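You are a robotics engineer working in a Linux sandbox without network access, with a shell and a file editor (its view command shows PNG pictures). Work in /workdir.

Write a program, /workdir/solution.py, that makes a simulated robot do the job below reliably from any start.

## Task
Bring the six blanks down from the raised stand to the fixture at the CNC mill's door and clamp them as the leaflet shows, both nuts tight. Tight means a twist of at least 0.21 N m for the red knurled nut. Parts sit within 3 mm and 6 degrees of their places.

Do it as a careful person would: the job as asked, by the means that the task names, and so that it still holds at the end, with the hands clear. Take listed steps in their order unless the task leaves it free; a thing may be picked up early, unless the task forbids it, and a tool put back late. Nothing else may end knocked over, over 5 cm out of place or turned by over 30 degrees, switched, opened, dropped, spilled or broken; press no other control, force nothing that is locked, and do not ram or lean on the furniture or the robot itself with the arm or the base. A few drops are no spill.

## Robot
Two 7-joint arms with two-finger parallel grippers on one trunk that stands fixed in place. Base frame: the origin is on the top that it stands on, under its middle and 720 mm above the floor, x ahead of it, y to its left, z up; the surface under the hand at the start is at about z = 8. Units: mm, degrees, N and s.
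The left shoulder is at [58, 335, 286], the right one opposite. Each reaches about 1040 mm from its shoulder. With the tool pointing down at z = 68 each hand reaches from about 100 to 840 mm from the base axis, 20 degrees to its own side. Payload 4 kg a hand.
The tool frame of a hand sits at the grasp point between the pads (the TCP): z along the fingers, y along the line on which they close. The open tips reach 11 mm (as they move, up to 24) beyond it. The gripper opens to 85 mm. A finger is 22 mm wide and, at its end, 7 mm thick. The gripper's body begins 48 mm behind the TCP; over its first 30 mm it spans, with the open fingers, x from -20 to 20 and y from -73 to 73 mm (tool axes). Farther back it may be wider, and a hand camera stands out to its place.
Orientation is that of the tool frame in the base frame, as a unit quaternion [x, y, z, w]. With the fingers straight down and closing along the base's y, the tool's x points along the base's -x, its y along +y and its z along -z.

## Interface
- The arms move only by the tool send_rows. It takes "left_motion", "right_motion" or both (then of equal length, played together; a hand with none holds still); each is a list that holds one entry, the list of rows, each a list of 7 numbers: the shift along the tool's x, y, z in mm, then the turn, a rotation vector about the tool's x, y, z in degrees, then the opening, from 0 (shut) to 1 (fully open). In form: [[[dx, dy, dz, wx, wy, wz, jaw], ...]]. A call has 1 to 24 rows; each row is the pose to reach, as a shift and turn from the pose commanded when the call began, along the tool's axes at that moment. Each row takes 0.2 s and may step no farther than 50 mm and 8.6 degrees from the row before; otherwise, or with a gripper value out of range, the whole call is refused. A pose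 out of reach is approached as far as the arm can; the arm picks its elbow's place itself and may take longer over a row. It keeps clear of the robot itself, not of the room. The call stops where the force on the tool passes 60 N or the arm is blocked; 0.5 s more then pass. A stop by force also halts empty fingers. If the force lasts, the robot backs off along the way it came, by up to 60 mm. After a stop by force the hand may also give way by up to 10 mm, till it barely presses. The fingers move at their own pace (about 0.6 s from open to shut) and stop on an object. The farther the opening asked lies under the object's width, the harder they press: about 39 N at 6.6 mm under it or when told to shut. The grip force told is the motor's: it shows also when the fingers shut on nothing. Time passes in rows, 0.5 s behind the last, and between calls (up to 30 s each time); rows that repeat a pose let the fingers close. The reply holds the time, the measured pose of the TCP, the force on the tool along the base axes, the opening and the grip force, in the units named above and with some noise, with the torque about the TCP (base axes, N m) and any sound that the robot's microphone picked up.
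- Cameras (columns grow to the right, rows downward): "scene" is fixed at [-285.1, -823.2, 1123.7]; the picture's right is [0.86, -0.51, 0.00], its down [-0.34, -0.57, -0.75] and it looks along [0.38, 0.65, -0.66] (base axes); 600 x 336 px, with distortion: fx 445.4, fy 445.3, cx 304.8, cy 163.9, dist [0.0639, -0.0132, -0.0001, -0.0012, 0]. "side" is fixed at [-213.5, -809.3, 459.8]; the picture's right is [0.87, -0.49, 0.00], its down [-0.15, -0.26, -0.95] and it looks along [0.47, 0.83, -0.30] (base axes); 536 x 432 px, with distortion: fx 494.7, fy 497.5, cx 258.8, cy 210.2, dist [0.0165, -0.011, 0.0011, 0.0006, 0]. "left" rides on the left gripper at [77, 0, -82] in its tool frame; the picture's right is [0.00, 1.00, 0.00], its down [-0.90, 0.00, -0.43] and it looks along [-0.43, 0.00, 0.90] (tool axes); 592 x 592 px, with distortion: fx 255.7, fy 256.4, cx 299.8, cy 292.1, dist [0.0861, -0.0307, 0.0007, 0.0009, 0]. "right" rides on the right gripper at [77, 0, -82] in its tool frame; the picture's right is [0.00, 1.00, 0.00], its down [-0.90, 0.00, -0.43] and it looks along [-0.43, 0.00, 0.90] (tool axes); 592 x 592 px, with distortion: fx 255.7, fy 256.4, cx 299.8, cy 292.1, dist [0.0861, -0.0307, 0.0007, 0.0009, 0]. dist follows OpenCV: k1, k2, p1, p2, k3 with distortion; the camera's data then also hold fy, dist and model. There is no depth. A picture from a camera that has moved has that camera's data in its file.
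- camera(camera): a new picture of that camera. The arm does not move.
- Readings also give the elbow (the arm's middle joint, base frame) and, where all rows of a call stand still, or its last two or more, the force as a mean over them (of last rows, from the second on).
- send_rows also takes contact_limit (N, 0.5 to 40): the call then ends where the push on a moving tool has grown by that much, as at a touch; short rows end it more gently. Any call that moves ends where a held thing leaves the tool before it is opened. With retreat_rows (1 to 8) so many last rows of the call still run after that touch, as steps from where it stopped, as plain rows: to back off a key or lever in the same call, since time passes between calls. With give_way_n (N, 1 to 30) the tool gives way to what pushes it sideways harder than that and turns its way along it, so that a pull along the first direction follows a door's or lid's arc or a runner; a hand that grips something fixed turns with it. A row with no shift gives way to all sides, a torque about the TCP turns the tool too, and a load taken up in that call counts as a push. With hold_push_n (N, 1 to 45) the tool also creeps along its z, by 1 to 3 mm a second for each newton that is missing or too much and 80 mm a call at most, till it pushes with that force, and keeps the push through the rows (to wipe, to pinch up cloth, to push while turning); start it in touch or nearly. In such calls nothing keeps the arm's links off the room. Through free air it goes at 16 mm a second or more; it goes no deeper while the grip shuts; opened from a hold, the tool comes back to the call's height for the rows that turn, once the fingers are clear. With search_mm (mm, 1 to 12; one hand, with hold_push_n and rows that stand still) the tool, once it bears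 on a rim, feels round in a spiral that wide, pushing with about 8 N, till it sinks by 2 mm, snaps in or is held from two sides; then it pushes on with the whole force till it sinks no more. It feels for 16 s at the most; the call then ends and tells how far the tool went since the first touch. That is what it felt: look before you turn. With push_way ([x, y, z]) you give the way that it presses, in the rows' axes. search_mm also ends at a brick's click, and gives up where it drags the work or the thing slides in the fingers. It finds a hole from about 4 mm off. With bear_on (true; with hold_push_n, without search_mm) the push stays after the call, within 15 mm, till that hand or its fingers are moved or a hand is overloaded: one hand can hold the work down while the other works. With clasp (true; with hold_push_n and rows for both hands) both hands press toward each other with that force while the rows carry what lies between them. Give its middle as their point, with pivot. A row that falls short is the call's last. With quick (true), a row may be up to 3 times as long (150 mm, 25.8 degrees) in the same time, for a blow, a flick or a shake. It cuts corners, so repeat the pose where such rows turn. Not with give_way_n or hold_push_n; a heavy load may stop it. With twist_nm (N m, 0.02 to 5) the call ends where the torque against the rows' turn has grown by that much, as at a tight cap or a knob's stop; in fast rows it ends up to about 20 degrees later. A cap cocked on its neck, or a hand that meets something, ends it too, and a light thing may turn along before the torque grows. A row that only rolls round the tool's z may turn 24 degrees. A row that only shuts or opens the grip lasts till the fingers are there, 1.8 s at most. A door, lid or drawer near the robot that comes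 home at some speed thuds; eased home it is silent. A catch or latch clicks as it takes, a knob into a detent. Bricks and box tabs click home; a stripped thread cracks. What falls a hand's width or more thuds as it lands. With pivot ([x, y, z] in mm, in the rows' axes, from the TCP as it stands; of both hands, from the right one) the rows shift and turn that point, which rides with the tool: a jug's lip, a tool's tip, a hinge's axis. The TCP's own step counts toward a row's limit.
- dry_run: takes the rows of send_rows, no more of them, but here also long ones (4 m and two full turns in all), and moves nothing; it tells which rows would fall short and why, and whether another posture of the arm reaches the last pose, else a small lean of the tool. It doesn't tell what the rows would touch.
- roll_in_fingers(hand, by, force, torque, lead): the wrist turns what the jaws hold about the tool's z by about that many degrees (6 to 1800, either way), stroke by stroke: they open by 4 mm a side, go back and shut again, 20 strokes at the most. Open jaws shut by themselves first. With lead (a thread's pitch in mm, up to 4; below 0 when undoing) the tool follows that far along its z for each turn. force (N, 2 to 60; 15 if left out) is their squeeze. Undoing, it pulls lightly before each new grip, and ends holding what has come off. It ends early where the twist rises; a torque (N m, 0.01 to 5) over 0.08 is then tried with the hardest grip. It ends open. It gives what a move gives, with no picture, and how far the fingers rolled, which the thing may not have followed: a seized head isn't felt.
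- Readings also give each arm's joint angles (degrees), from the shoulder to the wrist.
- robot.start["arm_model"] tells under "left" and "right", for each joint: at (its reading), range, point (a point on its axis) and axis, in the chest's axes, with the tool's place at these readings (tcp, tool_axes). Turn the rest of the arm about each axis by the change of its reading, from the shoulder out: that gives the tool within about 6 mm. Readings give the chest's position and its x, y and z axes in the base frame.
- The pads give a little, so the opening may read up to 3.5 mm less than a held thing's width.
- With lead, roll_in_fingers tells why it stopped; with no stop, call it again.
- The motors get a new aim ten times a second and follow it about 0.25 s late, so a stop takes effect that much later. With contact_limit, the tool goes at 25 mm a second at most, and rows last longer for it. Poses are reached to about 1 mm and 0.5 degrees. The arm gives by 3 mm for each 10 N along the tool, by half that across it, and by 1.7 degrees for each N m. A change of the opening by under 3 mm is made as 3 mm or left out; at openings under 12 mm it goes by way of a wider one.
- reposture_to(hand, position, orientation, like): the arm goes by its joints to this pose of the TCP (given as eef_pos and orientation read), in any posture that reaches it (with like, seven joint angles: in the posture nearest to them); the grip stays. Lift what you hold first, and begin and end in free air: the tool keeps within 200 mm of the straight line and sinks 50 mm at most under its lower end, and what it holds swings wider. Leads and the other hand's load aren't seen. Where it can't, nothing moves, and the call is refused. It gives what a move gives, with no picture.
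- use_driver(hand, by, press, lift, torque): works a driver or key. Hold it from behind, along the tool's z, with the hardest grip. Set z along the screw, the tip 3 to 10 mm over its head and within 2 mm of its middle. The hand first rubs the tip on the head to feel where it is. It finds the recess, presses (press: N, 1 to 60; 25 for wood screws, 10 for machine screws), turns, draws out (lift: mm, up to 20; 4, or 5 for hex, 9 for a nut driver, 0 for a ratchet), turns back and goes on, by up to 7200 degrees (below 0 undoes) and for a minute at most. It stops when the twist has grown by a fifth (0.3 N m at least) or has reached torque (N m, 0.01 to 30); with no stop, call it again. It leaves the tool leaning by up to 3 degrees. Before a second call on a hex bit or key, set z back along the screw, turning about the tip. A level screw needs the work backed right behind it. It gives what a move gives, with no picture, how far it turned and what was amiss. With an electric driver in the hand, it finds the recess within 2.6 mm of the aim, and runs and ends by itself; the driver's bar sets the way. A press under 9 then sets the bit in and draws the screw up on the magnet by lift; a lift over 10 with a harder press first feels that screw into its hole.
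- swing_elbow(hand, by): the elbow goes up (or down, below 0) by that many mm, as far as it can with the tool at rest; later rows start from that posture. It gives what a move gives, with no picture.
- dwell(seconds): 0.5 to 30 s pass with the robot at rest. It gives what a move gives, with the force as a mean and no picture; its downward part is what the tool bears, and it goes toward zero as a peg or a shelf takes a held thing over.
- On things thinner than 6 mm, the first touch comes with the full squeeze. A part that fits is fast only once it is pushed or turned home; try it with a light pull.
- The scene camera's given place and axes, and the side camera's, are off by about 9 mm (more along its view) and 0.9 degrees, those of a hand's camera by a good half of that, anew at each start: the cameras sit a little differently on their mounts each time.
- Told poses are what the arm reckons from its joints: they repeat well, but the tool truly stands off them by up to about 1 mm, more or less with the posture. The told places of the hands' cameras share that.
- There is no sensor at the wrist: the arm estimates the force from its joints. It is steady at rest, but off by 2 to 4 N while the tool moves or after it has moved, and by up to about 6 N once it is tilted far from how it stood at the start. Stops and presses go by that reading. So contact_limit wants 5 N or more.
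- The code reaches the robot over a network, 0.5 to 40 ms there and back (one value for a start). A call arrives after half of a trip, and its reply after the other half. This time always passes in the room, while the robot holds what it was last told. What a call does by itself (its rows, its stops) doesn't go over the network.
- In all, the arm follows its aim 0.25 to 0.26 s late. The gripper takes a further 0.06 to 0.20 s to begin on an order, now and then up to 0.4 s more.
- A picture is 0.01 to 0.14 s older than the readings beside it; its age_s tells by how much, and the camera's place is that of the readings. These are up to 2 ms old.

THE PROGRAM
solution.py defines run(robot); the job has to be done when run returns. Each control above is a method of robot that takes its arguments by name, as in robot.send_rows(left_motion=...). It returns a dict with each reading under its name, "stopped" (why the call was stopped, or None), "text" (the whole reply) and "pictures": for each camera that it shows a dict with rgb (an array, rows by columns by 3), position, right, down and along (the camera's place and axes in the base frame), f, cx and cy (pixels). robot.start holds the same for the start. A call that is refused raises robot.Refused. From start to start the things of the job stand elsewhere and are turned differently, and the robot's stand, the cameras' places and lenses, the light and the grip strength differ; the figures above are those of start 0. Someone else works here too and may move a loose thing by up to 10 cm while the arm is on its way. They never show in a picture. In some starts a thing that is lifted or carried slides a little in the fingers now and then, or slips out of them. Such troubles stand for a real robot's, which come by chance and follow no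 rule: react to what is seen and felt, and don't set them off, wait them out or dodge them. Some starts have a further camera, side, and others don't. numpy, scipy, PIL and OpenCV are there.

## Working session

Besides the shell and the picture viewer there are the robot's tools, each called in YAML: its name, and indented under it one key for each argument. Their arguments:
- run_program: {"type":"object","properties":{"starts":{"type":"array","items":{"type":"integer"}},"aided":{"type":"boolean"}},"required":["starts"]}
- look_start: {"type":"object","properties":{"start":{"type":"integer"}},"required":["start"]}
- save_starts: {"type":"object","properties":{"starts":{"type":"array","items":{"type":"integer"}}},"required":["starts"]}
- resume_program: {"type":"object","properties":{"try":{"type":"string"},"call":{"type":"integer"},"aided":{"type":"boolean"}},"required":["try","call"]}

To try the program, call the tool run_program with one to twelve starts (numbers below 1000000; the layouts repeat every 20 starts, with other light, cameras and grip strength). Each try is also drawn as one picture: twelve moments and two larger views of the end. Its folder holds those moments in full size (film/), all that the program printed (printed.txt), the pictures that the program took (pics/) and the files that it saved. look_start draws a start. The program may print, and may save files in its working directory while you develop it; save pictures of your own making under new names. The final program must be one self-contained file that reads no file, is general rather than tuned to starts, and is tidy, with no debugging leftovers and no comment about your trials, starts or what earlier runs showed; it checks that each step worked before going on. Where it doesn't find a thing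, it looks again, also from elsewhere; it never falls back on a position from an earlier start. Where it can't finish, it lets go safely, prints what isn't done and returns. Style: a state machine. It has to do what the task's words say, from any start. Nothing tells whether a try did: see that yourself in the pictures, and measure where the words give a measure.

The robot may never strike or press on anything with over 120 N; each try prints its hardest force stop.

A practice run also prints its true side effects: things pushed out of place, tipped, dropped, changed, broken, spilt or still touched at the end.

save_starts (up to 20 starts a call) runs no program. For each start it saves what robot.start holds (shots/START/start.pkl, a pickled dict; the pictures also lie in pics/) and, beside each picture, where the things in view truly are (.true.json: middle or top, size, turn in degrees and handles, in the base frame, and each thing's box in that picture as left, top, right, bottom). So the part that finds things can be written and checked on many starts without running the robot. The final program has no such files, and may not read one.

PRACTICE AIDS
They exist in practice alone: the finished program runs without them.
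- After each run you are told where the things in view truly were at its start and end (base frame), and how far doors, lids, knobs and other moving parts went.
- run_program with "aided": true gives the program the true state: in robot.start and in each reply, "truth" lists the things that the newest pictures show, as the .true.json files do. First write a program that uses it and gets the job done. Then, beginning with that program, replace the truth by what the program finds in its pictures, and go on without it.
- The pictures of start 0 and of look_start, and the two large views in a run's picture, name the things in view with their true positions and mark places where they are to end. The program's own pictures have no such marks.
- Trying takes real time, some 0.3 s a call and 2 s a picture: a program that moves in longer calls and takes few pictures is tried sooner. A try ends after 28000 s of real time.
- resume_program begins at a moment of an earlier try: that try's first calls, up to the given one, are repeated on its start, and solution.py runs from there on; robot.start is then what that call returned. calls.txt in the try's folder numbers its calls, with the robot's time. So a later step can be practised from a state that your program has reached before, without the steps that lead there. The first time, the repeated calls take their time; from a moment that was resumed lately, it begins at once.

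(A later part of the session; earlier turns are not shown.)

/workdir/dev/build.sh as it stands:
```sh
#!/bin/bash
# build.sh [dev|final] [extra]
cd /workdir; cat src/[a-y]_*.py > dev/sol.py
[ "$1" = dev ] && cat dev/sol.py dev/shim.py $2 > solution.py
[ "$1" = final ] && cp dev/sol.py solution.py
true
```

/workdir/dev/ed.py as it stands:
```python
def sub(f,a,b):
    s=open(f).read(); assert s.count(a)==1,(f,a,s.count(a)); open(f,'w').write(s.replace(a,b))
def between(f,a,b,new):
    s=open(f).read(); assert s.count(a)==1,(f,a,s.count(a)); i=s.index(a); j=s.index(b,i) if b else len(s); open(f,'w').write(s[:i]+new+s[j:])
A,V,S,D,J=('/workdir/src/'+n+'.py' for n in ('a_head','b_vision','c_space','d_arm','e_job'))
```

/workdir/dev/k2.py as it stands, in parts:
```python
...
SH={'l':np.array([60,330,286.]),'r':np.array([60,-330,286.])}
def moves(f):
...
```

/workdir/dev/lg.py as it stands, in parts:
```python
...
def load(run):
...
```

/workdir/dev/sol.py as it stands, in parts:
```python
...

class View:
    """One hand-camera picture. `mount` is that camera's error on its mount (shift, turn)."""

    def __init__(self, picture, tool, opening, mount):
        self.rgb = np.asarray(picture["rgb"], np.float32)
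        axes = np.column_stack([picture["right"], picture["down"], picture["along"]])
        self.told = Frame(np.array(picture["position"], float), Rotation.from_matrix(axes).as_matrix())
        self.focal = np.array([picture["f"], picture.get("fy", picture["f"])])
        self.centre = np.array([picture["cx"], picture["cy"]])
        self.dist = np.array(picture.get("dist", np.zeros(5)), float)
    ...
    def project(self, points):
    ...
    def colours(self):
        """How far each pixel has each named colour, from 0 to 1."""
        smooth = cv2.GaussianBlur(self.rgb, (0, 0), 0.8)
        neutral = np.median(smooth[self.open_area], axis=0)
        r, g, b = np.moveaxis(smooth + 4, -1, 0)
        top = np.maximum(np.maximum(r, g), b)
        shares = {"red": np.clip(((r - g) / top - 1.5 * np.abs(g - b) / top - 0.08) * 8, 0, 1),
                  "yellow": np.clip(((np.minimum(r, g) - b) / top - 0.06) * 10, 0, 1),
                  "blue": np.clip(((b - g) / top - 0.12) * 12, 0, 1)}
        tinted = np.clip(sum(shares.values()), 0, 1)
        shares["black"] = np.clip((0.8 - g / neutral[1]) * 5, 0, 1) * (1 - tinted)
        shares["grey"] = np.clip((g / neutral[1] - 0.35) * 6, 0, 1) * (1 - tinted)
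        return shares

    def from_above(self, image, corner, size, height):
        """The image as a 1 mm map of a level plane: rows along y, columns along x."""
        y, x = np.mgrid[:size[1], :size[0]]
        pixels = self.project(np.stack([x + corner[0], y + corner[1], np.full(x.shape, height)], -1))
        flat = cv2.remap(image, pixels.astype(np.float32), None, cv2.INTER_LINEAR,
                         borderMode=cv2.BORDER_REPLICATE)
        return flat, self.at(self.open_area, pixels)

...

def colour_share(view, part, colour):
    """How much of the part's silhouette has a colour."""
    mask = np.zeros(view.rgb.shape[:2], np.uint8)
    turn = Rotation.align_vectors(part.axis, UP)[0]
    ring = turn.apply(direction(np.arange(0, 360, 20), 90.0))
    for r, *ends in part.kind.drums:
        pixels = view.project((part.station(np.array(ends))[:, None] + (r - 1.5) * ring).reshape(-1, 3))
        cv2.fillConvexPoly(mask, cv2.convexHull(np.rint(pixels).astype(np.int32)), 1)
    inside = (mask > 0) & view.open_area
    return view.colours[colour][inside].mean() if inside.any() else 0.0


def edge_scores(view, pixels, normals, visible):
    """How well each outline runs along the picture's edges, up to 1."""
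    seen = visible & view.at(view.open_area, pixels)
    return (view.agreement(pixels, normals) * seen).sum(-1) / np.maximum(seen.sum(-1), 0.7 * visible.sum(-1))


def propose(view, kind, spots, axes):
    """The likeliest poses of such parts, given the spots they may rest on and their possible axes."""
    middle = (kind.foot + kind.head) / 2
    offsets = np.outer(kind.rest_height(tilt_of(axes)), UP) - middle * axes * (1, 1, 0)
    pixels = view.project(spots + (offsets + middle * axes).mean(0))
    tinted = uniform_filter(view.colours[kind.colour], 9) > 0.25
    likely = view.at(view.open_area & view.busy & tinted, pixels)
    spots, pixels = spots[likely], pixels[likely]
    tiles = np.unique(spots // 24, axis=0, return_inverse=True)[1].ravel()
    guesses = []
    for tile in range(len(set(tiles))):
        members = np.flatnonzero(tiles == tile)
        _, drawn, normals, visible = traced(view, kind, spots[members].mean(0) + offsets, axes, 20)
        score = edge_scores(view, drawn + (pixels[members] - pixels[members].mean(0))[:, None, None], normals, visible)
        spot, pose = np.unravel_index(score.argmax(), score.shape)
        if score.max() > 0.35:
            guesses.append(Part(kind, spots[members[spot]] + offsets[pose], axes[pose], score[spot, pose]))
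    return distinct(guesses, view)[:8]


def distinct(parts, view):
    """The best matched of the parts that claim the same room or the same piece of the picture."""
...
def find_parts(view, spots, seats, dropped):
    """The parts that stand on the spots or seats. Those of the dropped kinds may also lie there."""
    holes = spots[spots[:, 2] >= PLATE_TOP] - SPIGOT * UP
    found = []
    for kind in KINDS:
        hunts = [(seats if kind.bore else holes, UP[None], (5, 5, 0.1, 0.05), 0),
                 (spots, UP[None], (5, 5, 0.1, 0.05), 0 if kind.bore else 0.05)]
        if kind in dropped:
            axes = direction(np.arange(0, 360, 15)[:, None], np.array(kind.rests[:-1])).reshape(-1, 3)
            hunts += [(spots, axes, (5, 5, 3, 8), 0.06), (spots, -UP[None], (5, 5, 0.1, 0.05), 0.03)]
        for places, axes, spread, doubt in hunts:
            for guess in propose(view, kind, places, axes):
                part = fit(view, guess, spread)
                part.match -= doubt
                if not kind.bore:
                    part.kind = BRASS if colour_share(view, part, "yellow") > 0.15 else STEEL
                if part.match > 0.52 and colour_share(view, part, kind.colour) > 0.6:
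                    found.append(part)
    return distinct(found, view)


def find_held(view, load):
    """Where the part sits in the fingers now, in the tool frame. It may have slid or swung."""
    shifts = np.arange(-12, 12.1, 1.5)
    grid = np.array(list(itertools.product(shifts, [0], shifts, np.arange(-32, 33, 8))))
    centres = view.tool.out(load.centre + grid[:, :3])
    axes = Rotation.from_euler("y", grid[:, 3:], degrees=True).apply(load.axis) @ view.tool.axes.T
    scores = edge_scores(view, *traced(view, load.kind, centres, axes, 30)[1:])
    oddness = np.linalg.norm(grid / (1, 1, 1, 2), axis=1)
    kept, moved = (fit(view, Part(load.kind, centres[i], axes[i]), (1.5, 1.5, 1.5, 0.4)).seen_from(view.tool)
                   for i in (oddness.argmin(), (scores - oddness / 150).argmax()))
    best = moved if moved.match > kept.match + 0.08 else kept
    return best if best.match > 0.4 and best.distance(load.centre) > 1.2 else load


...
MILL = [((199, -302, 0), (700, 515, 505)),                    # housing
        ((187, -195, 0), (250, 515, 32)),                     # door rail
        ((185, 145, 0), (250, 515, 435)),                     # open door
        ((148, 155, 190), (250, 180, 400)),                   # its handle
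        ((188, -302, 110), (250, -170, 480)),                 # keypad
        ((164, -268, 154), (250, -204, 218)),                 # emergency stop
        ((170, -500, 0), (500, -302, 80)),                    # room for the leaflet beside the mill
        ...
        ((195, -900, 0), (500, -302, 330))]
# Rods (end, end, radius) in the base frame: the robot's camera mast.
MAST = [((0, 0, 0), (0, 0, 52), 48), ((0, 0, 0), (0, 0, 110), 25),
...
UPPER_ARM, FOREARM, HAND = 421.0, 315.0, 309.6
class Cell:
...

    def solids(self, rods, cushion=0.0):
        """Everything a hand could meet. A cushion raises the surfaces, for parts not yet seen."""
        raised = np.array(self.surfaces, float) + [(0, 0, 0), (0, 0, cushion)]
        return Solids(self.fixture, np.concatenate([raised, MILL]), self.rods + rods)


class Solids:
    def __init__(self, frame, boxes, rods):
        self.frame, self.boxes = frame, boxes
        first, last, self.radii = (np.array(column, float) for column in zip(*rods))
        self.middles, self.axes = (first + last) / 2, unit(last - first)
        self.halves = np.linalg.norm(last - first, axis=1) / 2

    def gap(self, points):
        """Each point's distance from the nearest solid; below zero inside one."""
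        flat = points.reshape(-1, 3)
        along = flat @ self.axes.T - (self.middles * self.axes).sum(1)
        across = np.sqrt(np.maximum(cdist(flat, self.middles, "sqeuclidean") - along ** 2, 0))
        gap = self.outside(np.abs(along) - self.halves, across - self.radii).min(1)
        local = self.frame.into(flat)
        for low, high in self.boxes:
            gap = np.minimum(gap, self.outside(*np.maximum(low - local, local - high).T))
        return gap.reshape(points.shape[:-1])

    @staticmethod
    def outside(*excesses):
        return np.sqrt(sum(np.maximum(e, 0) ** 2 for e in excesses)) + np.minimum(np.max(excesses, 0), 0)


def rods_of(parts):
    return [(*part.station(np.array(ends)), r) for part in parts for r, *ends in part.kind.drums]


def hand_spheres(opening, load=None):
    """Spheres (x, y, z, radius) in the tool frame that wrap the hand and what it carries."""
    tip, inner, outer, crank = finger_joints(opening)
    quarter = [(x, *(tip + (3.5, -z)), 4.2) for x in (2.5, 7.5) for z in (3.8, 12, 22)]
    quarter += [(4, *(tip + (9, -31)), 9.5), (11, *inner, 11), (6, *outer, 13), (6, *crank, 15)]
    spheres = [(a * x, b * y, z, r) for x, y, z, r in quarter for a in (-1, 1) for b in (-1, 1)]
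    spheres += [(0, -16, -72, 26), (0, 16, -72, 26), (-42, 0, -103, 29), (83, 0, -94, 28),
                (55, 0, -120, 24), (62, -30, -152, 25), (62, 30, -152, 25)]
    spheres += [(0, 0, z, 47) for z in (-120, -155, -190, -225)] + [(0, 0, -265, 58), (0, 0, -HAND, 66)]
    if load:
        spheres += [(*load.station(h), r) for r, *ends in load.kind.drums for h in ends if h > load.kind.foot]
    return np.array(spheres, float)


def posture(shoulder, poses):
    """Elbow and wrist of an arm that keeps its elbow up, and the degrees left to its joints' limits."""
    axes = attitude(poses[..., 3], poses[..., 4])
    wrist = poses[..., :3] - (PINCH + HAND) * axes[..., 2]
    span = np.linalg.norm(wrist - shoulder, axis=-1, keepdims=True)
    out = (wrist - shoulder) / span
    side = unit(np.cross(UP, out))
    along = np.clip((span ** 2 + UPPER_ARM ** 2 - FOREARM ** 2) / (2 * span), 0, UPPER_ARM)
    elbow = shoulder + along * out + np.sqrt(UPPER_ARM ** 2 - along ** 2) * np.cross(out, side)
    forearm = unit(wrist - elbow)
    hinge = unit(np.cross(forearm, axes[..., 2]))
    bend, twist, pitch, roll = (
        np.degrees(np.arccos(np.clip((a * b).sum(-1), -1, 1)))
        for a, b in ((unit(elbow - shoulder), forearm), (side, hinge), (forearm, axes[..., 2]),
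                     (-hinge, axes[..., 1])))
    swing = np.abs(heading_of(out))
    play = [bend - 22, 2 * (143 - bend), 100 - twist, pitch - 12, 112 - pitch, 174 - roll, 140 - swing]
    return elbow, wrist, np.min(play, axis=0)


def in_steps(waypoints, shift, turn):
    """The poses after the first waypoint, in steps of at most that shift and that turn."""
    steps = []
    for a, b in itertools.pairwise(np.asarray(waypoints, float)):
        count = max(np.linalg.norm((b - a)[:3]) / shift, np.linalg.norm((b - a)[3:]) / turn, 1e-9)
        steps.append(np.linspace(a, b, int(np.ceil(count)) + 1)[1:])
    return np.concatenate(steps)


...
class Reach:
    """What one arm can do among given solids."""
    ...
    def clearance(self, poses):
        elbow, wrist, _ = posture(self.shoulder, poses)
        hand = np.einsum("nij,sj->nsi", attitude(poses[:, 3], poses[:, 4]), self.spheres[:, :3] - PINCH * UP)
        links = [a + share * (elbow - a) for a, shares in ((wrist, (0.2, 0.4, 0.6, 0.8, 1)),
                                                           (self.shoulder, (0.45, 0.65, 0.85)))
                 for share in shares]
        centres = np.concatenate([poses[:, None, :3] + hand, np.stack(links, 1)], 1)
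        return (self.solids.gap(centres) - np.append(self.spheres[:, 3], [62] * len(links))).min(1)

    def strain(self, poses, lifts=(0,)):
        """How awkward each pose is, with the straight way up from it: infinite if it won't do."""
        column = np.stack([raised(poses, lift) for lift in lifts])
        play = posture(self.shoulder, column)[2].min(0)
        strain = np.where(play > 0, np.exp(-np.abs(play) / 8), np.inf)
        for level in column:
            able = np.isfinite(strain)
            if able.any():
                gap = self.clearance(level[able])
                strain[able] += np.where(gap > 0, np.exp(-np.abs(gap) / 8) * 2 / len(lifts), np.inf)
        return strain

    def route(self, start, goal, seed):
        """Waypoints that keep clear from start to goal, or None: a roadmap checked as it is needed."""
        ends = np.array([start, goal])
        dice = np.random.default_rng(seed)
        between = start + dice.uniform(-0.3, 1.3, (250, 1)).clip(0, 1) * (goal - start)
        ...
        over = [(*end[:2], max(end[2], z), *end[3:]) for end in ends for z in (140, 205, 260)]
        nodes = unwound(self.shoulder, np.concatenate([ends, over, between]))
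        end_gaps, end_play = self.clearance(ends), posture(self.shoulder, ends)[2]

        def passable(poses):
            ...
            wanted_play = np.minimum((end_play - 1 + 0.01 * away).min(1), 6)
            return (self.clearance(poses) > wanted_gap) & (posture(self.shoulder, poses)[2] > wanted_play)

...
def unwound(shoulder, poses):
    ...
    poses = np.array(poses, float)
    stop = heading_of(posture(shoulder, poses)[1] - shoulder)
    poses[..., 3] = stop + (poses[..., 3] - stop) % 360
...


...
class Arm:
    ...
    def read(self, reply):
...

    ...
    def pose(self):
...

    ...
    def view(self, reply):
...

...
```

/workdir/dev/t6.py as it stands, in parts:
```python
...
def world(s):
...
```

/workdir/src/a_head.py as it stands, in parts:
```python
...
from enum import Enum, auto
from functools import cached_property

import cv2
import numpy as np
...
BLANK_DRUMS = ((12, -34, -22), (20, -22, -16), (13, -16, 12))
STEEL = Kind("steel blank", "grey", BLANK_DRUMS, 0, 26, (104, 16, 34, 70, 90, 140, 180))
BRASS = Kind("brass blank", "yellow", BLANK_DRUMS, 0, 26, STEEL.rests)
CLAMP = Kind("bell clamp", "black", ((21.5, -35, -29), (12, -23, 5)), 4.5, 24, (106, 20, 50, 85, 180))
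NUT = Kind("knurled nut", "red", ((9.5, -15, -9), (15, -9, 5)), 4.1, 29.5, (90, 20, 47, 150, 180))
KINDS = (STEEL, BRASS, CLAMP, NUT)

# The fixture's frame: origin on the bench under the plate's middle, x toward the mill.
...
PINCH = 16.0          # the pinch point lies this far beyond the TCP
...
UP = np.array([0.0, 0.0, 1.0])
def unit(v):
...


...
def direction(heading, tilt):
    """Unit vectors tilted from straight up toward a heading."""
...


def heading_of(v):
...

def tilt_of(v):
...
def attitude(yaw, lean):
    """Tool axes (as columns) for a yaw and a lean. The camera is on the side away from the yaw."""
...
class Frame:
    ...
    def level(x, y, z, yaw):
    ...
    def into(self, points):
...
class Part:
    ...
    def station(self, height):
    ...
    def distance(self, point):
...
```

View /workdir/v/c1.png

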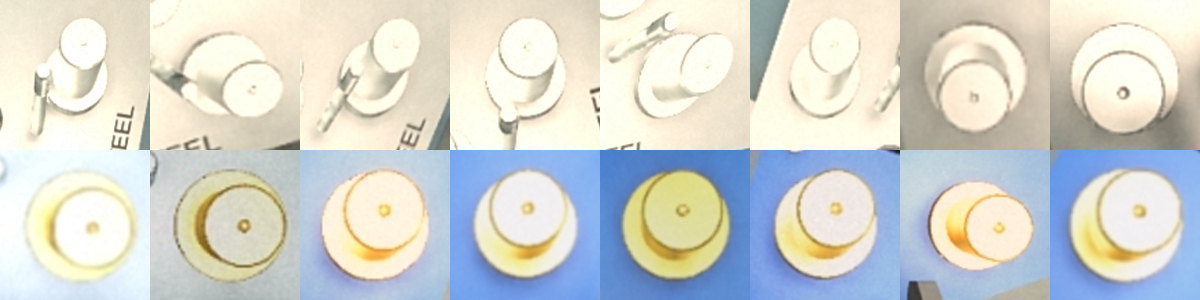

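```bash
cd /workdir; cp -r src src_010; cd dev; cat > e11.py <<'EOF'
from ed import *
# ---- head
sub(A,'from functools import cached_property\n','from functools import cached_property\nfrom typing import NamedTuple\n')
sub(A,'"steel blank", "grey"','"steel blank", "metal"'); sub(A,'"brass blank", "yellow"','"brass blank", "metal"')
sub(A,'KINDS = (STEEL, BRASS, CLAMP, NUT)\n','')
# ---- vision
between(V,'        shares = {"red"','    def from_above','''        red = np.clip(((r - g) / top - 1.5 * np.abs(g - b) / top - 0.08) * 8, 0, 1)
        blue = np.clip(((b - g) / top - 0.12) * 12, 0, 1)
        yellow = np.clip((yellowness(smooth) - 0.14) * 10, 0, 1)
        return {"red": red, "blue": blue,
                "black": np.clip((0.8 - lightness) * 5, 0, 1) * np.maximum(1 - red - blue - yellow, 0),
                "metal": np.clip((lightness - 0.35) * 6, 0, 1) * np.maximum(1 - red - blue, 0)}

''')
sub(V,'        neutral = np.median(smooth[self.open_area], axis=0)\n','')
sub(V,'        top = np.maximum(np.maximum(r, g), b)\n','        top = np.maximum(np.maximum(r, g), b)\n        lightness = g / np.median(g[self.open_area])\n')
sub(V,'class View:\n','''def yellowness(rgb):
    return (rgb[..., :2].min(-1) - rgb[..., 2]) / (rgb.max(-1) + 4)


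class View:
''')
between(V,'def colour_share(','def edge_scores','''def silhouette(view, part):
    """True at the pixels that a part covers."""
    mask = np.zeros(view.rgb.shape[:2], np.uint8)
    turn = Rotation.align_vectors(part.axis, UP)[0]
    ring = turn.apply(direction(np.arange(0, 360, 20), 90.0))
    for r, *ends in part.kind.drums:
        pixels = view.project((part.station(np.array(ends))[:, None] + (r - 1.5) * ring).reshape(-1, 3))
        cv2.fillConvexPoly(mask, cv2.convexHull(np.rint(pixels).astype(np.int32)), 1)
    return (mask > 0) & view.open_area


def metal_of(pixels):
    """Steel or brass, judged by the pixels that glare has not washed out."""
    shaded = pixels[:, 2] <= max(166, np.percentile(pixels[:, 2], 10))
    return BRASS if np.median(yellowness(pixels[shaded])) > 0.2 else STEEL


''')
sub(V,'    for kind in KINDS:\n','    for kind in (STEEL, CLAMP, NUT):\n')
sub(V,'        if kind in dropped:\n','        if any(kind.drums == other.drums for other in dropped):\n')
between(V,'                if not kind.bore:\n','    return distinct(found, view)','''                inside = silhouette(view, part)
                if part.match > 0.52 and inside.any() and view.colours[kind.colour][inside].mean() > 0.6:
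                    part.kind = metal_of(view.rgb[inside]) if kind is STEEL else kind
                    found.append(part)
''')
sub(V,'distinct(guesses, view)[:8]','distinct(guesses, view)[:10]')
sub(V,'best.distance(load.centre) > 1.2','best.distance(load.centre) > 2.2')
# ---- space
between(S,'def posture(','def in_steps','''class Posture(NamedTuple):
    elbow: np.ndarray
    wrist: np.ndarray
    play: np.ndarray      # about how many degrees are left before a joint meets its limit
    joints: np.ndarray


def posture(shoulder, poses):
    """How an arm that keeps its elbow up stands at these hand poses."""
    axes = attitude(poses[..., 3], poses[..., 4])
    wrist = poses[..., :3] - (PINCH + HAND) * axes[..., 2]
    out = wrist - shoulder
    span, swing = np.linalg.norm(out, axis=-1), heading_of(out)
    rise = np.arccos(np.clip((span ** 2 + UPPER_ARM ** 2 - FOREARM ** 2) / (2 * span * UPPER_ARM), 0, 1))
    upper = tilt_of(unit(out)) - np.degrees(rise)
    elbow = shoulder + UPPER_ARM * direction(swing, upper)
    lower = tilt_of(unit(wrist - elbow))
    hand = np.stack([direction(swing, lower + 90), direction(swing + 90, 90.0), direction(swing, lower)], -2) @ axes
    bend, twist, pitch = lower - upper, heading_of(hand[..., 2]), tilt_of(hand[..., 2])
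    roll = -heading_of(hand[..., 2, :])
    play = np.min([140 - np.abs(swing), bend - 22, 2 * (143 - bend), 100 - np.abs(twist), pitch - 12, 112 - pitch,
                   173 - np.abs(roll), (np.linalg.norm(out[..., :2], axis=-1) - 80) / 3], axis=0)
    return Posture(elbow, wrist, play, np.stack([-swing, upper, 0 * bend, bend, twist, pitch, roll], -1))


''')
sub(S,'elbow, wrist, _ = posture','elbow, wrist, *_ = posture')
s=open(S).read()
for a,b in (('column)[2]','column).play'),('ends)[2]','ends).play'),('poses)[2]','poses).play'),('poses)[1]','poses).wrist')): 
    assert a in s; s=s.replace(a,b)
open(S,'w').write(s)
between(S,'        ((164, -268, 154)','# Rods (end','''        ((164, -268, 154), (250, -204, 218))]                 # emergency stop
MILL_SIDE = -302.0
EASEL_FOOT = 190.0        # the nearest that the leaflet's easel, beside the mill, comes
''')
between(S,'    def solids(self','class Solids','''    def easel(self, parts):
        """Boxes that hold the sloping leaflet, which can only stand behind the parts on the bench."""
        places = [self.fixture.into(part.middle) for part in parts]
        foot = max([EASEL_FOOT] + [x + 45 for x, y, _ in places if y < MILL_SIDE])
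        return [((foot + 0.45 * z - nearer, -900, 0), (600, y, z + 70))
                for z in (0, 70, 140, 210) for y, nearer in ((MILL_SIDE, 0), (-450, 60))]

    def solids(self, parts, rods, cushion=0.0):
        """Everything a hand could meet. A cushion raises the surfaces, for parts not yet seen."""
        surfaces = np.array(self.surfaces, float) + [(0, 0, 0), (0, 0, cushion)]
        drums = [(*part.station(np.array(ends)), r) for part in parts for r, *ends in part.kind.drums]
        return Solids(self.fixture, np.concatenate([surfaces, MILL, self.easel(parts)]), self.rods + drums + rods)


''')
between(S,'def rods_of(','def hand_spheres','')
sub(S,'def in_steps(','''def arm_rods(shoulder, pose):
    """Rods that wrap a whole arm, for the other one to keep clear of."""
    elbow, wrist, *_ = posture(shoulder, pose)
    flange, tips = pose[:3] + np.outer((196, -9), direction(*pose[3:]))
    return [(shoulder, elbow, 60), (elbow, wrist, 60), (wrist, flange, 60), (flange, tips, 105)]


def in_steps(''')
EOF
python3 e11.py; bash build.sh; cat > k3.py <<'EOF'
from k2 import *
def fk(sh,side,q):
    q=np.array(q,float)*(1 if side=='l' else np.array([-1,1,-1,1,-1,1,-1]))
    R1=Rotation.from_euler('ZYZ',[-q[0],q[1],q[2]],degrees=True); e=sh+R1.apply([0,0,UPPER_ARM])
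    R2=R1*Rotation.from_euler('Y',q[3],degrees=True); w=e+R2.apply([0,0,FOREARM])
    R3=R2*Rotation.from_euler('ZYZ',[q[4],q[5],q[6]+180],degrees=True)
    return e,w,w+R3.apply([0,0,HAND+16]),R3
if __name__=='__main__':
  n=0
  for f in sorted(glob.glob(f'../runs/010*/printed.txt')):
    last={}; k=0
    for e in moves(f):
        last[e['s']]=e; n+=1
        if n%400==0: print(e['s'],e['q'],posture(SH[e['s']],e['p']).joints,e['el'],fk(SH[e['s']],e['s'],e['q'])[2]-e['p'][:3])
        if ('other arm' in e['x'] or 'leant' in e['x']) and k<3:
            k+=1; o=last['l']; el=fk(SH['l'],'l',o['q'])[0]
            R=Reach(SH['r'],Solids(Frame.level(0,0,0,0),[],[(SH['l'],el,60)]),38)
            print('   ',f[-14:-12],e['p'],e['el'],o['q'],R.clearance(e['p'][None]),e['x'][-90:])
EOF
python3 k3.py
```

```text
    21 [ 213.  415.  129. -118.   15.] 63 [ 76. -27. 155.  74.  11.  81. 109.] [16.] rm can: row 8 (row 8: the arm would meet the other arm; short by 0.0 mm and 7.0 degrees)']
    21 [ 213.  416.  126. -117.   15.] 74 [ 76. -27. 155.  74.  11.  81. 109.] [17.] rm can: row 8 (row 8: the arm would meet the other arm; short by 1.0 mm and 8.0 degrees)']
    21 [ 214.  416.  129. -119.   15.] 74 [ 76. -27. 155.  74.  11.  81. 109.] [15.] rm can: row 8 (row 8: the arm would meet the other arm; short by 0.0 mm and 7.0 degrees)']
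r [ 76.  65.   7.  29. -17.  75.  44.] [-74.  65.   0.  29.  10.  74. -42.] 5 [-2.  0.  0.]
r [ 66.  41.   7.  74. -25.  74. 119.] [ -62.   41.    0.   74.   20.   73. -115.] 12 [-4.  2.  1.]
    25 [ 360.  107.   80. -180.   45.] 139 [-97.  27. -19.  73.   8.  81. 108.] [114.]   ['the right forearm leant on something, up to 13 N']
    25 [ 360.  107.   34. -180.   45.] 130 [-97.  27. -19.  73.   8.  81. 108.] [120.]  {'contact_limit': 12} ['the right forearm leant on something, up to 11 N']
l [-27.   4.   1. 130. -16.  67. 152.] [-28.   4.   0. 130. -16.  67. 152.] 5 [0. 2. 1.]
    27 [ 215.  367.  128. -151.   10.] 59 [ 74. -27. 149.  75.  14.  81. 107.] [11.]  can: row 16 (row 16: the arm would meet the other arm; short by 0.0 mm and 7.0 degrees)']
    27 [ 215.  367.  128. -150.   10.] 137 [ 74. -27. 149.  75.  14.  81. 107.] [13.]  can: row 16 (row 16: the arm would meet the other arm; short by 0.0 mm and 7.0 degrees)']
    27 [ 216.  368.  128. -148.   10.] 141 [ 74. -27. 149.  75.  14.  81. 107.] [15.]  can: row 16 (row 16: the arm would meet the other arm; short by 0.0 mm and 9.0 degrees)']
l [-77.  23. -10. 136. -17.  43. 157.] [-69.  22.   0. 137. -22.  44. 162.] 28 [-1.  5. -1.]
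    28 [ 212.  415.  128. -122.   15.] 57 [ 73. -28. 148.  74.  15.  82. 106.] [13.] m can: row 9 (row 9: the arm would meet the other arm; short by 1.0 mm and 10.0 degrees)']
    28 [ 212.  415.  128. -123.   15.] 57 [ 73. -28. 148.  74.  15.  82. 106.] [12.] m can: row 9 (row 9: the arm would meet the other arm; short by 1.0 mm and 10.0 degrees)']
    28 [ 213.  416.  128. -124.   16.] 59 [ 73. -28. 148.  74.  15.  82. 106.] [11.] rm can: row 9 (row 9: the arm would meet the other arm; short by 1.0 mm and 9.0 degrees)']
r [ 98.  37.  50.  81. -44.  61.  49.] [-70.  31.   0.  80.   9.  51. -24.] 120 [ 1. -8.  5.]
    30 [ 213.  415.  127. -127.   15.] 38 [ 70. -29. 143.  74.  17.  82. 104.] [12.] rm can: row 9 (row 9: the arm would meet the other arm; short by 0.0 mm and 6.0 degrees)']
    30 [ 213.  415.  128. -127.   15.] 39 [ 70. -29. 143.  74.  17.  82. 104.] [11.] rm can: row 9 (row 9: the arm would meet the other arm; short by 0.0 mm and 5.0 degrees)']
    30 [ 213.  416.  127. -127.   15.] 39 [ 70. -29. 143.  74.  17.  82. 104.] [11.] rm can: row 9 (row 9: the arm would meet the other arm; short by 0.0 mm and 6.0 degrees)']
r [78. 52.  5. 55. -5. 73.  0.] [-76.  52.   0.  55.  -0.  73.   3.] 7 [-4.  3. -0.]
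l [ -69.   -8.  -23.  112.   -3.   76. -133.] [ -42.   -8.    0.  112.   -0.   76. -138.] 22 [-0.  2. -2.]
l [ -96.  -10. -140.  131.   16.   64. -144.] [  54.    8.    0.  132.   19.   67. -156.] 56 [18.  9.  2.]
```

```bash
cd /workdir; grep -c leant runs/010*/printed.txt; grep -B9 -A5 -m1 leant runs/010_start25/printed.txt | cut -c1-250; grep leant runs/010_start{21,22,23,24,27,28,29,31,32,33}/printed.txt | cut -c1-260 | head -20; cd dev; python3 - <<'EOF'
from k3 import *
for e in moves('../runs/010_start25/printed.txt'):
    if 'leant' in e['x']: print(e['t'],fk(SH['r'],'r',e['q'])[:3])
EOF
ls ../runs/010_start25/film
```

```text
runs/010_start21/printed.txt:0
runs/010_start22/printed.txt:0
runs/010_start23/printed.txt:0
runs/010_start24/printed.txt:0
runs/010_start25/printed.txt:2
runs/010_start27/printed.txt:0
runs/010_start28/printed.txt:0
runs/010_start29/printed.txt:0
runs/010_start30/printed.txt:57
runs/010_start31/printed.txt:0
runs/010_start32/printed.txt:0
runs/010_start33/printed.txt:0
  232.2 r [252.8 296.5 185.9 -60.1  25.2] w85.3 g0.0 F[-1.4  1.1  0.5] Tz-0.04 q[ 80  44  35  72 -52  66  85] el87  
  PIC 37
  THERE True [ 0.1 -0.2  3.8] eig0.098 m0.84t1 m0.79t1 bell [212.7 366.3 107.9] tilt0@0 m0.00 <bell  err[ 0.7  0.3 -0.1] t0>
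== CHOOSE t=232.2 call=185 wall=514 bell clamp over the brass blanks
== APPROACH t=232.2 call=185 wall=515 bell clamp over the brass blanks
  240.7 r [ 361.2  108.2   95.1 -180.    45.1] w42.4 g0.0 F[-3.  -1.8  2.6] Tz0.13 q[ 107   48   40  108   37   27 -112] el135  
  PIC 38
  FOUND 0.2s bell [360.1 107.5  35. ] tilt0@10 m0.77 <bell  err[-0.9  0.5  0. ] t0>
== GRIP t=240.7 call=188 wall=528 bell clamp over the brass blanks
  242.0 r [ 360.1  107.3   80.5 -179.9   44.9] w42.4 g0.0 F[-2.4 -1.3  1.8] Tz-0.07 q[ 107   50   40  108   37   26 -113] el139  ['the right forearm leant on something, up to 13 N']
  244.7 r [ 360.   107.4   34.1 -179.9   44.9] w42.4 g0.0 F[-2.  -0.8  3.8] Tz0.08 q[ 103   55   34  108   47   24 -127] el130 {'contact_limit': 12} ['the right forearm leant on something, up to 11 N']
  246.1 r [359.9 107.3  34.2 180.   45. ] w23.7 g29.9 F[-0.7 -2.2  0.9] Tz0.12 q[ 103   54   33  108   50   24 -130] el124  
  247.9 r [ 360.3  107.2   94.8 -179.9   44.8] w23.7 g29.7 F[-1.7 -1.2 -2.8] Tz-0.04 q[ 101   45   30  108   48   32 -121] el99  
== CARRY t=247.9 call=192 wall=539 bell clamp over the brass blanks
  250.1 r [ 213.   235.   182.4 -170.3   44.9] w23.7 g30.1 F[-1.1 -1.8 -2.1] Tz0.15 q[ 108   42   18   86   40   57 -109] el45  
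242.0 (array([-34., -22., 557.]), array([129., 104., 318.]), array([361., 104.,  90.]))
244.7 (array([-18.,   6., 527.]), array([132., 105., 268.]), array([361., 101.,  37.]))
00_0s.png
01_23s.png
02_63s.png
03_86s.png
04_124s.png
05_162s.png
06_227s.png
07_291s.png
08_413s.png
09_515s.png
10_679s.png
11_717s.png
```

```bash
cd /workdir/dev; python3 - <<'EOF'
from k3 import *
from t6 import world
for f in sorted(glob.glob(f'../runs/010*/printed.txt')):
    s=int(f[-14:-12]); c,_=world(s%20); S=c.solids([],[]); runs=[]; prev=None
    for e in moves(f):
        if e['st'] in('RUN_DOWN','TIGHTEN'):
            if prev not in('RUN_DOWN','TIGHTEN'): runs.append([])
            el,w,*_=fk(SH[e['s']],e['s'],e['q']); pts=np.concatenate([np.linspace(el,w,6),np.linspace(el,SH[e['s']],8)[:4]])
            runs[-1].append((e['el'],S.gap(pts).min(),e['p'][3],e['p'][4],e['p'][1],e['s']=='l'))
        prev=e['st']
    for r in runs:
        r=np.array(r); print(s,'L' if r[0,5] else 'R',len(r),'y',r[-1,4],'lean',r[-1,3],'yaw',r[3:7,2],'el',r[:8,0],'..',r[len(r)//2:len(r)//2+2,0],'max',r[:,0].max(),'gap %.0f'%r[:,1].min())
EOF
```

```text
21 R 37 y 414.1 lean 14.1 yaw [-118.   -65.3 -117.   -65.1] el [23. 28. 28. 63. 39. 74. 38. 74.] .. [35. 71.] max 87.0 gap 97
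21 R 79 y 411.5 lean 13.9 yaw [ -89.   -65.2 -119.2  -64.8] el [32. 46. 42. 63. 40. 77. 41. 77.] .. [32.  2.] max 106.0 gap 83
21 R 79 y 408.7 lean 13.5 yaw [-119.9  -64.9 -119.2  -64.9] el [30. 41. 38. 77. 38. 74. 38. 75.] .. [89. 51.] max 99.0 gap 83
21 R 112 y 416.0 lean 15.0 yaw [-121.7  -65.2 -121.   -65.3] el [10. 13. 14. 50. 13. 48. 16. 46.] .. [ 5. 38.] max 50.0 gap 111
21 R 50 y 283.6 lean 0.0 yaw [127.2 -82.9 127.  -82.8] el [10.  6.  6. 69. 10. 70.  8. 69.] .. [68.  9.] max 72.0 gap 136
24 R 38 y 316.4 lean -0.0 yaw [124.9 -84.8 125.1 -84.7] el [ 51.  55.  54. 105.  55. 108.  57. 107.] .. [109.  60.] max 109.0 gap 100
24 R 42 y 184.0 lean 0.1 yaw [177.  -32.6 177.2 -32.6] el [ 26.  30.  30. 141.  28. 141.  29. 142.] .. [138.  27.] max 142.0 gap 87
25 R 44 y 366.5 lean 9.8 yaw [-164.9  -35.  -164.9  -34.8] el [ 4.  5.  5. 56.  6. 54.  7. 56.] .. [ 3. 53.] max 57.0 gap 108
25 R 44 y 234.5 lean 0.0 yaw [179.5 -30.1 179.8 -30. ] el [ 13.  18.  17. 114.  17. 113.  16. 112.] .. [ 18. 114.] max 116.0 gap 105
27 R 76 y 368.5 lean 10.1 yaw [-150.8  -34.8 -150.4  -34.6] el [  2.   5.   2.  59.  80. 137.  82. 141.] .. [ 60. 116.] max 141.0 gap 55
27 R 57 y 372.4 lean 10.7 yaw [-154.2  -34.6 -151.8  -34.4] el [20. 24. 29. 84. 28. 84. 24. 82.] .. [ 74. 133.] max 156.0 gap 47
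27 R 16 y 367.6 lean 10.1 yaw [-153.7  -34.8 -152.5  -35.2] el [24. 27. 27. 20. 19. 32. 21. 25.] .. [22. 23.] max 32.0 gap 119
27 R 42 y 235.5 lean 0.1 yaw [179.8 -30.  179.5 -30.3] el [ 12.  10.  10. 108.  12. 109.  13. 110.] .. [110.  14.] max 113.0 gap 110
28 R 52 y 415.6 lean 15.2 yaw [-122.4  -65.1 -122.9  -64.8] el [18. 23. 23. 57. 25. 57. 23. 59.] .. [19. 40.] max 59.0 gap 111
28 R 56 y 415.3 lean 15.0 yaw [-115.   -64.9 -124.2  -64.6] el [ 4.  6.  6. 36.  5. 38.  4. 38.] .. [62. 99.] max 106.0 gap 75
28 R 50 y 283.6 lean -0.2 yaw [ 127.2  -82.5 -104.   -82.6] el [ 44.  44.  47. 120.  50.  58.  45. 117.] .. [115.  44.] max 120.0 gap 98
30 R 89 y 408.3 lean 14.3 yaw [-126.7  -65.1 -127.2  -65.1] el [ 4.  5.  5. 38.  4. 39.  3. 39.] .. [23.  5.] max 39.0 gap 105
30 R 90 y 415.7 lean 15.0 yaw [-129.8  -64.7 -129.6  -65. ] el [26. 31. 32.  5. 34.  4. 33.  4.] .. [ 3. 31.] max 34.0 gap 105
30 R 59 y 283.7 lean 0.1 yaw [-82.1 127.7 -82.1 127.5] el [21.  4.  4.  7. 72.  4. 72.  5.] .. [ 4. 76.] max 76.0 gap 131
31 R 61 y 306.0 lean -0.9 yaw [125.1 -85.1 125.  -84.7] el [ 58.  59.  61. 110.  61. 107.  57. 104.] .. [44. 99.] max 110.0 gap 100
31 R 64 y 316.2 lean 0.3 yaw [-150.7  -84.7  125.2  -84.7] el [30. 34. 33. 56. 32. 86. 31. 85.] .. [26. 82.] max 86.0 gap 114
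31 R 26 y 314.5 lean 0.2 yaw [125.1 -85.1 124.9 -84.5] el [10. 11. 10. 47. 14. 44. 15. 43.] .. [15. 17.] max 47.0 gap 140
31 R 54 y 183.3 lean 0.3 yaw [178.1 -32.  177.8 -32.4] el [76. 77. 78. 26. 82. 24. 80. 25.] .. [21. 88.] max 92.0 gap 160
32 R 58 y 314.8 lean 0.3 yaw [125.2 -84.9 125.2 -84.8] el [29. 32. 29. 84. 30. 84. 29. 84.] .. [72. 14.] max 85.0 gap 119
32 R 50 y 183.9 lean 0.1 yaw [177.5 -32.4 177.1 -32.4] el [23. 25. 24. 85. 23. 82. 21. 83.] .. [82. 25.] max 85.0 gap 144
33 R 96 y 415.9 lean 15.1 yaw [-139.8  -64.9 -140.1  -65.1] el [33. 45. 48. 74. 45. 70. 40. 66.] .. [ 5. 30.] max 74.0 gap 86
33 R 28 y 415.9 lean 15.4 yaw [-139.8  -64.9 -139.9  -64.9] el [24. 29. 26.  8. 26.  6. 27.  7.] .. [29.  5.] max 31.0 gap 103
33 R 38 y 284.1 lean -0.2 yaw [127.5 -82.1 127.7 -82.1] el [ 46.  49.  48. 125.  51. 124.  52. 122.] .. [120.  48.] max 125.0 gap 91
```

```bash
cd /workdir/dev; python3 - <<'EOF'
import re,glob,numpy as np
np.set_printoptions(suppress=True,precision=1,linewidth=200)
D={}
for f in sorted(glob.glob('../runs/010*/printed.txt')):
    for l in open(f):
        m=re.match(r'  THERE (\w+) \[(.*?)\] eig([\d.]+) (.*?) (steel|brass|bell |knurl)\[',l)
        if m:
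            v=np.array(m[2].split(),float); D.setdefault(m[5],[]).append([np.hypot(*v[:2]),v[2],100*float(m[3]),m[1]=='True'])
            if m[1]=='False' and float(m[3])>.025: print(f[-14:-12],l[:190].rstrip())
for k,v in D.items():
    v=np.array(v); g=v[v[:,2]>2.5]; print(k,len(v),len(g),v[:,3].sum()); print(np.percentile(g[:,:3],[0,5,25,50,75,95,100],axis=0).T)
EOF
grep -h "HELD" ../runs/010*/printed.txt | grep -v same | cut -c1-230 | awk 'NR%4==0' | head -12
```

```text
24   THERE False [-0.1  0.7  5.5] eig0.073 m0.84t1 m0.80t1 m0.88t1 bell [213.2 184.1 107.9] tilt0@0 m0.00 <bell  err[ 0.2 -0.9 -0.1] t0>
24   THERE False [-0.1  0.5  5.1] eig0.077 m0.84t1 m0.80t1 m0.88t1 m0.83t1 bell [213.2 184.1 107.9] tilt0@0 m0.00 <bell  err[ 0.2 -0.9 -0.1] t0>
28   THERE False [-0.5  0.9  5.3] eig0.057 m0.92t1 m0.91t2 brass[249.8 286.   88.8] tilt0@0 m0.00 <brass err[ 0.8  1.  -0.2] t0>
28   THERE False [ 0.3 -0.3  5.1] eig0.087 m0.85t1 m0.89t1 bell [211.7 415.3 107.9] tilt0@0 m0.00 <bell  err[-0.3 -0.7 -0.1] t0>
30   THERE False [-0.7 -3.3  2.7] eig0.037 m0.93t1 m0.72t1 steel[195.4 447.5  88.9] tilt0@0 m0.00 <steel err[ 0.4  0.5 -0.1] t0>
33   THERE False [ 0.8 -3.2  2.7] eig0.042 m0.93t1 m0.74t1 steel[194.5 448.3  88.9] tilt0@0 m0.00 <steel err[-0.5  1.3 -0.1] t0>
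33   THERE False [ 0.2 -0.1  6. ] eig0.066 m0.91t1 m0.87t1 bell [212.6 417.1 107.9] tilt0@0 m0.00 <bell  err[ 0.6  1.1 -0.1] t0>
33   THERE False [ 0.3 -0.1  6.3] eig0.087 m0.91t1 m0.87t1 m0.91t1 bell [212.6 417.1 107.9] tilt0@0 m0.00 <bell  err[ 0.6  1.1 -0.1] t0>
steel 85 67 65.0
[[ 0.1  0.2  0.4  0.7  1.   2.5  3.4]
 [-4.2 -2.8 -0.8  0.5  1.5  2.7  4. ]
 [ 2.6  3.3  4.2  7.1  8.3  8.9 12.4]]
brass 58 51 50.0
[[ 0.1  0.2  0.5  0.7  1.   2.   2.3]
 [-4.7 -0.3  1.1  1.7  2.3  3.2  5.3]
 [ 2.7  5.5  7.7  8.6  9.1  9.7 10.7]]
bell  47 35 30.0
[[ 0.1  0.1  0.4  0.6  1.   2.   2.1]
 [-1.9  0.1  2.   3.1  4.2  5.6  6.3]
 [ 2.6  3.1  6.7  7.7  9.  14.9 18.5]]
knurl 40 27 27.0
[[ 0.1  0.2  0.4  0.7  1.   1.7  1.9]
 [-4.7 -2.7 -0.4  0.8  1.8  2.9  3.2]
 [ 3.2  4.   4.9  9.5 11.1 21.8 23.3]]
  HELD was [ 0.2  0.  16.6] 25.1 now [-0.9 -0.  18.1] 24.9  knurl[212.6 414.4 159.9] tilt0@-75 m0.83 <red k err[ 0.6 -0.6 -2.1] t0> PRIOR knurl[212.4 414.7 161.7] tilt0@-93 m0.00 <red k err[ 0.4 -0.3 -0.3] t0>
  HELD was [-0.1  0.  15.7] 24.8 now [-1.3  0.5 16.4] 24.3  steel[247.9 415.1 181. ] tilt1@67 m0.98 <steel err[-0.2 -0.1 -1. ] t0> PRIOR steel[248.2 414.1 182.2] tilt0@59 m0.00 <steel err[ 0.1 -0.9  0.2] t0>
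  HELD was [-0.1  0.  16.1] 24.8 now [-2.7  0.4 18.1] 24.3  steel[248.1 367.4 178.3] tilt1@100 m0.98 <steel err[ 0.2  1.3 -2.7] t0> PRIOR steel[248.2 365.9 181.1] tilt0@131 m0.00 <steel err[ 0.2 -0.2  0.1] t0>
  HELD was [-0.3  0.  15.8] 25.2 now [-1.3  0.4 17. ] 25.0  knurl[214.1 234.3 160.4] tilt0@-146 m0.85 <red k err[ 1.1  0.3 -1.6] t1> PRIOR knurl[213.5 234.4 161.9] tilt0@162 m0.00 <red k err[ 0.6  0.4 -0.1] t1>
  HELD was [ 0.3  0.  16.4] 25.3 now [-1.   0.7 16.3] 25.6  steel[195.3 448.9 179.9] tilt1@-62 m0.93 <steel err[-0.8  2.  -1.1] t0> PRIOR steel[196.2 448.  180.4] tilt0@-28 m0.00 <steel err[ 0.2  1.  -0.6] t0>
  HELD was [ 0.1  0.  16.6] 25.2 now [-2.3 -0.2 18.6] 24.6  steel[250.4 416.9 178.7] tilt1@90 m0.95 <steel err[ 1.4  1.7 -3.3] t0> PRIOR steel[249.9 415.7 181.5] tilt0@105 m0.00 <steel err[ 0.9  0.7 -0.5] t0>
  HELD was [-0.1  0.  16.4] 25.0 now [-1.2  0.4 17. ] 25.4  steel[247.7 316.5 179.1] tilt0@-71 m0.90 <steel err[-0.3  0.6 -0.9] t0> PRIOR steel[247.9 315.6 180.1] tilt0@31 m0.00 <steel err[-0.1 -0.4  0.1] t0>
  HELD was [-0.2  0.  15.9] 20.1 now [-0.3 -0.8 16.9] 19.9  knurl[212.3 182.1 160. ] tilt0@59 m0.87 <red k err[ 2.3 -1.9 -2. ] t0> PRIOR knurl[212.8 182.6 161. ] tilt0@118 m0.00 <red k err[ 2.8 -1.4 -1. ] t0>
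  HELD was [ 0.1  0.  15.3] 24.9 now [-0.9 -0.6 16.3] 24.7  knurl[213.7 181.9 160.9] tilt0@4 m0.88 <red k err[ 1.7 -2.1 -2.1] t1> PRIOR knurl[213.9 182.8 162.2] tilt0@57 m0.00 <red k err[ 1.9 -1.3 -0.8] t1>
```

```bash
cd /workdir; for s in 21 25 31 32; do grep -B3 -A4 "== START_THREAD" runs/010_start$s/printed.txt | grep -v "^==" | sed 's/ q\[.*\] el[0-9]*//' | cut -c1-200 | head -15; done
```

```text
  268.0 r [212.8 415.8 153.6 -50.1  24.7] w29.9 g24.8 F[-3.  -0.6 -0.9] Tz-0.08  
  268.9 r [212.8 415.  145.1 -50.1  24.7] w29.9 g25.4 F[-3.4 -0.4 -1.1] Tz-0.03  
  271.3 r [213.8 415.3 135.7 -50.2  25.1] w29.9 g24.3 F[-1.5 -0.6 -0.9] Tz0.0 {'contact_limit': 12} 
  273.9 r [ 213.4  415.2  135.5 -110.3   24.8] w29.9 g24.9 F[-0.9 -5.2  0.1] Tz-0.09  
  274.8 r [ 213.4  415.3  135.5 -110.3   24.6] w29.9 g25.3 F[-0.1 -2.7 -6.8] Tz-0.09  
  275.7 r [ 213.4  415.3  135.5 -110.3   24.6] w29.9 g25.1 F[-0.5 -4.4 -3.3] Tz-0.1  
  277.8 r [ 212.8  416.6  136.6 -110.3   24.9] w38.1 g0.0 F[-2.6 -1.3 -0.8] Tz-0.21  
--
  1185.4 r [212.7 284.6 150.6 -89.8   9.8] w29.6 g24.7 F[-3.1 -0.5  0.4] Tz-0.08  
  1186.3 r [213.3 284.1 145.7 -89.9   9.5] w29.6 g25.0 F[-2.1  0.4  0.6] Tz0.05  
  1188.6 r [213.4 284.4 135.3 -89.9   9.3] w29.6 g24.6 F[-2.1 -3.9  3. ] Tz-0.02 {'contact_limit': 12} 
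  1192.0 r [214.8 283.7 135.  179.9   9.4] w29.2 g24.7 F[ 0.2 -2.   2.1] Tz-0.03  
  1192.9 r [214.8 283.7 135.  179.8   9.4] w29.2 g24.5 F[ 0.3 -1.6 -4.3] Tz-0.03  
  1193.8 r [214.8 283.7 135.  179.8   9.4] w29.2 g24.7 F[-0.2 -3.1 -0.1] Tz-0.04  
  1194.9 r [ 212.8  285.8  135.6 -179.9    8.9] w37.2 g0.1 F[-2.  -0.2  0.4] Tz0.03  
  284.7 r [212.6 365.7 150.9 -39.9  25.1] w29.9 g29.7 F[-2.1 -2.4  1.1] Tz-0.16  
  285.6 r [212.  366.5 145.6 -39.9  25.1] w29.9 g29.8 F[-1.1 -1.1  3.3] Tz-0.16  
  288.0 r [212.6 366.5 135.5 -40.1  25.4] w29.9 g30.0 F[ 0.8 -2.3  3.7] Tz-0.11 {'contact_limit': 12} 
  290.9 r [ 213.2  366.7  135.4 -115.    25.5] w29.6 g30.3 F[ 1.1 -1.7  3.4] Tz-0.15  
  291.9 r [ 213.2  366.7  135.3 -115.1   25.4] w29.6 g30.1 F[ 1.9  1.1 -1.8] Tz-0.16  
  292.8 r [ 213.1  366.7  135.4 -115.2   25.4] w29.6 g30.1 F[ 0.9 -1.3  1.6] Tz-0.18  
  294.1 r [ 211.9  366.9  136.4 -115.2   25.4] w37.7 g0.0 F[-2.6 -1.3  0.6] Tz-0.37  
--
  499.9 r [211.8 234.1 151.8 -50.2  25. ] w29.6 g29.4 F[-1.9 -1.7  2.4] Tz-0.12  
  500.8 r [212.4 235.7 144.6 -50.2  25. ] w29.6 g29.3 F[-0.1 -0.6  2. ] Tz-0.07  
  503.0 r [213.  234.5 135.7 -50.4  24.9] w29.6 g29.7 F[ 0.9 -2.3  2.8] Tz-0.2 {'contact_limit': 12} 
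  506.3 r [ 213.1  234.4  135.3 -140.5   25.1] w29.6 g30.3 F[ 1.4 -1.1  1.5] Tz-0.1  
  507.3 r [ 213.1  234.4  135.3 -140.5   25.1] w29.6 g30.3 F[ 2.5  1.6 -5.4] Tz-0.09  
  508.2 r [ 213.   234.4  135.3 -140.4   25.2] w29.6 g29.7 F[ 1.7 -0.6 -0.2] Tz-0.1  
  509.4 r [ 212.2  234.4  136.1 -140.5   25. ] w37.7 g0.2 F[-1.5 -2.   1.6] Tz-0.11  
  326.8 r [213.  314.7 150.5 -35.4  24.9] w30.0 g22.1 F[-1.7  0.8 -0.7] Tz-0.05  
  327.7 r [212.9 316.  144.8 -35.5  25.3] w30.0 g22.0 F[-2.   0.5 -0.7] Tz-0.01  
  330.0 r [213.6 315.3 134.9 -35.5  25.1] w29.7 g22.8 F[-0.4 -1.1  1.6] Tz-0.06 {'contact_limit': 12} 
  333.9 r [ 212.7  314.8  134.8 -125.5   25.1] w29.1 g21.7 F[-0.8 -2.1  4.4] Tz-0.11  
  334.9 r [ 212.7  314.9  134.8 -125.4   24.9] w29.1 g20.8 F[-2.2  0.6 -4.5] Tz-0.13  
  335.8 r [ 212.7  314.9  134.8 -125.4   24.9] w29.1 g22.1 F[-2.2 -1.2 -0.7] Tz-0.13  
  336.7 r [ 213.1  315.5  134.9 -125.4   24.9] w37.2 g0.0 F[-1.1  0.   0.6] Tz-0.09  
--
  1013.1 r [213.5 182.1 149.9 -29.6  19.9] w29.7 g21.2 F[-0.1  1.1  0. ] Tz-0.04  
  1014.0 r [214.7 183.2 145.5 -29.8  19.9] w29.7 g21.9 F[-0.7  0.9 -0.5] Tz-0.14  
  1016.3 r [214.8 182.7 135.4 -29.8  19.9] w29.7 g21.8 F[1.2 1.1 3.7] Tz-0.05 {'contact_limit': 12} 
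  1019.6 r [ 212.9  182.8  134.9 -119.8   20.1] w29.7 g21.7 F[-1.   1.3  2. ] Tz-0.07  
  1020.5 r [ 213.   182.8  134.9 -119.9   19.7] w29.7 g21.5 F[-1.3  2.8 -7. ] Tz-0.08  
  1021.5 r [ 213.   182.8  134.9 -119.9   19.7] w29.7 g21.7 F[-3.6  0.1 -4. ] Tz-0.07  
  1023.4 r [ 213.3  183.4  135.2 -119.9   19.7] w37.5 g0.1 F[-1.6  0.8 -0.1] Tz-0.11  
  295.7 r [211.7 315.4 154.4 -15.   19.6] w29.2 g23.7 F[-0.7  0.6  1.6] Tz0.02  
  296.6 r [210.1 315.4 147.4 -15.1  20.1] w29.2 g24.2 F[-0.4  0.8  0.9] Tz0.01  
  298.7 r [211.4 314.7 137.  -14.9  19.6] w29.2 g23.5 F[-0.2 -0.3  1.9] Tz-0.06 {'contact_limit': 12} 
  302.0 r [ 212.9  315.1  136.4 -105.4   20. ] w29.2 g23.8 F[ 3.7  0.1 -1.2] Tz0.1  
  302.9 r [ 213.   315.1  136.4 -105.3   19.7] w29.2 g23.4 F[ 3.9  2.9 -6.5] Tz0.09  
  303.8 r [ 213.   315.1  136.4 -105.3   19.7] w29.2 g23.1 F[ 3.6  1.7 -3.9] Tz0.09  
  305.4 r [ 211.2  314.7  138.8 -104.9   19.7] w37.4 g0.0 F[ 0.2 -0.5  0.4] Tz-0.05  
--
  561.1 r [212.5 183.3 150.3 -50.1  25.1] w29.2 g23.7 F[ 0.4 -1.1  1.3] Tz-0.01  
  562.0 r [213.2 183.5 145.1 -50.3  24.4] w29.2 g23.9 F[ 0.4 -0.9  2.3] Tz0.14  
  564.3 r [214.2 182.4 134.3 -50.2  24.6] w28.9 g23.3 F[ 1.5 -4.4  4.9] Tz0.1 {'contact_limit': 12} 
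  567.6 r [ 211.8  183.   134.2 -140.3   24.8] w28.9 g23.4 F[-1.3 -6.2  2.6] Tz0.11  
  568.5 r [ 211.9  183.   134.2 -140.3   24.7] w28.9 g23.5 F[-1.3 -2.7 -8.2] Tz0.11  
  569.5 r [ 211.9  183.   134.2 -140.3   24.6] w28.9 g24.1 F[-2.  -4.6 -2.6] Tz0.11  
  571.2 r [ 213.4  183.5  135.  -140.3   24.7] w38.5 g0.1 F[ 0.5 -2.4  0.4] Tz0.08  
```

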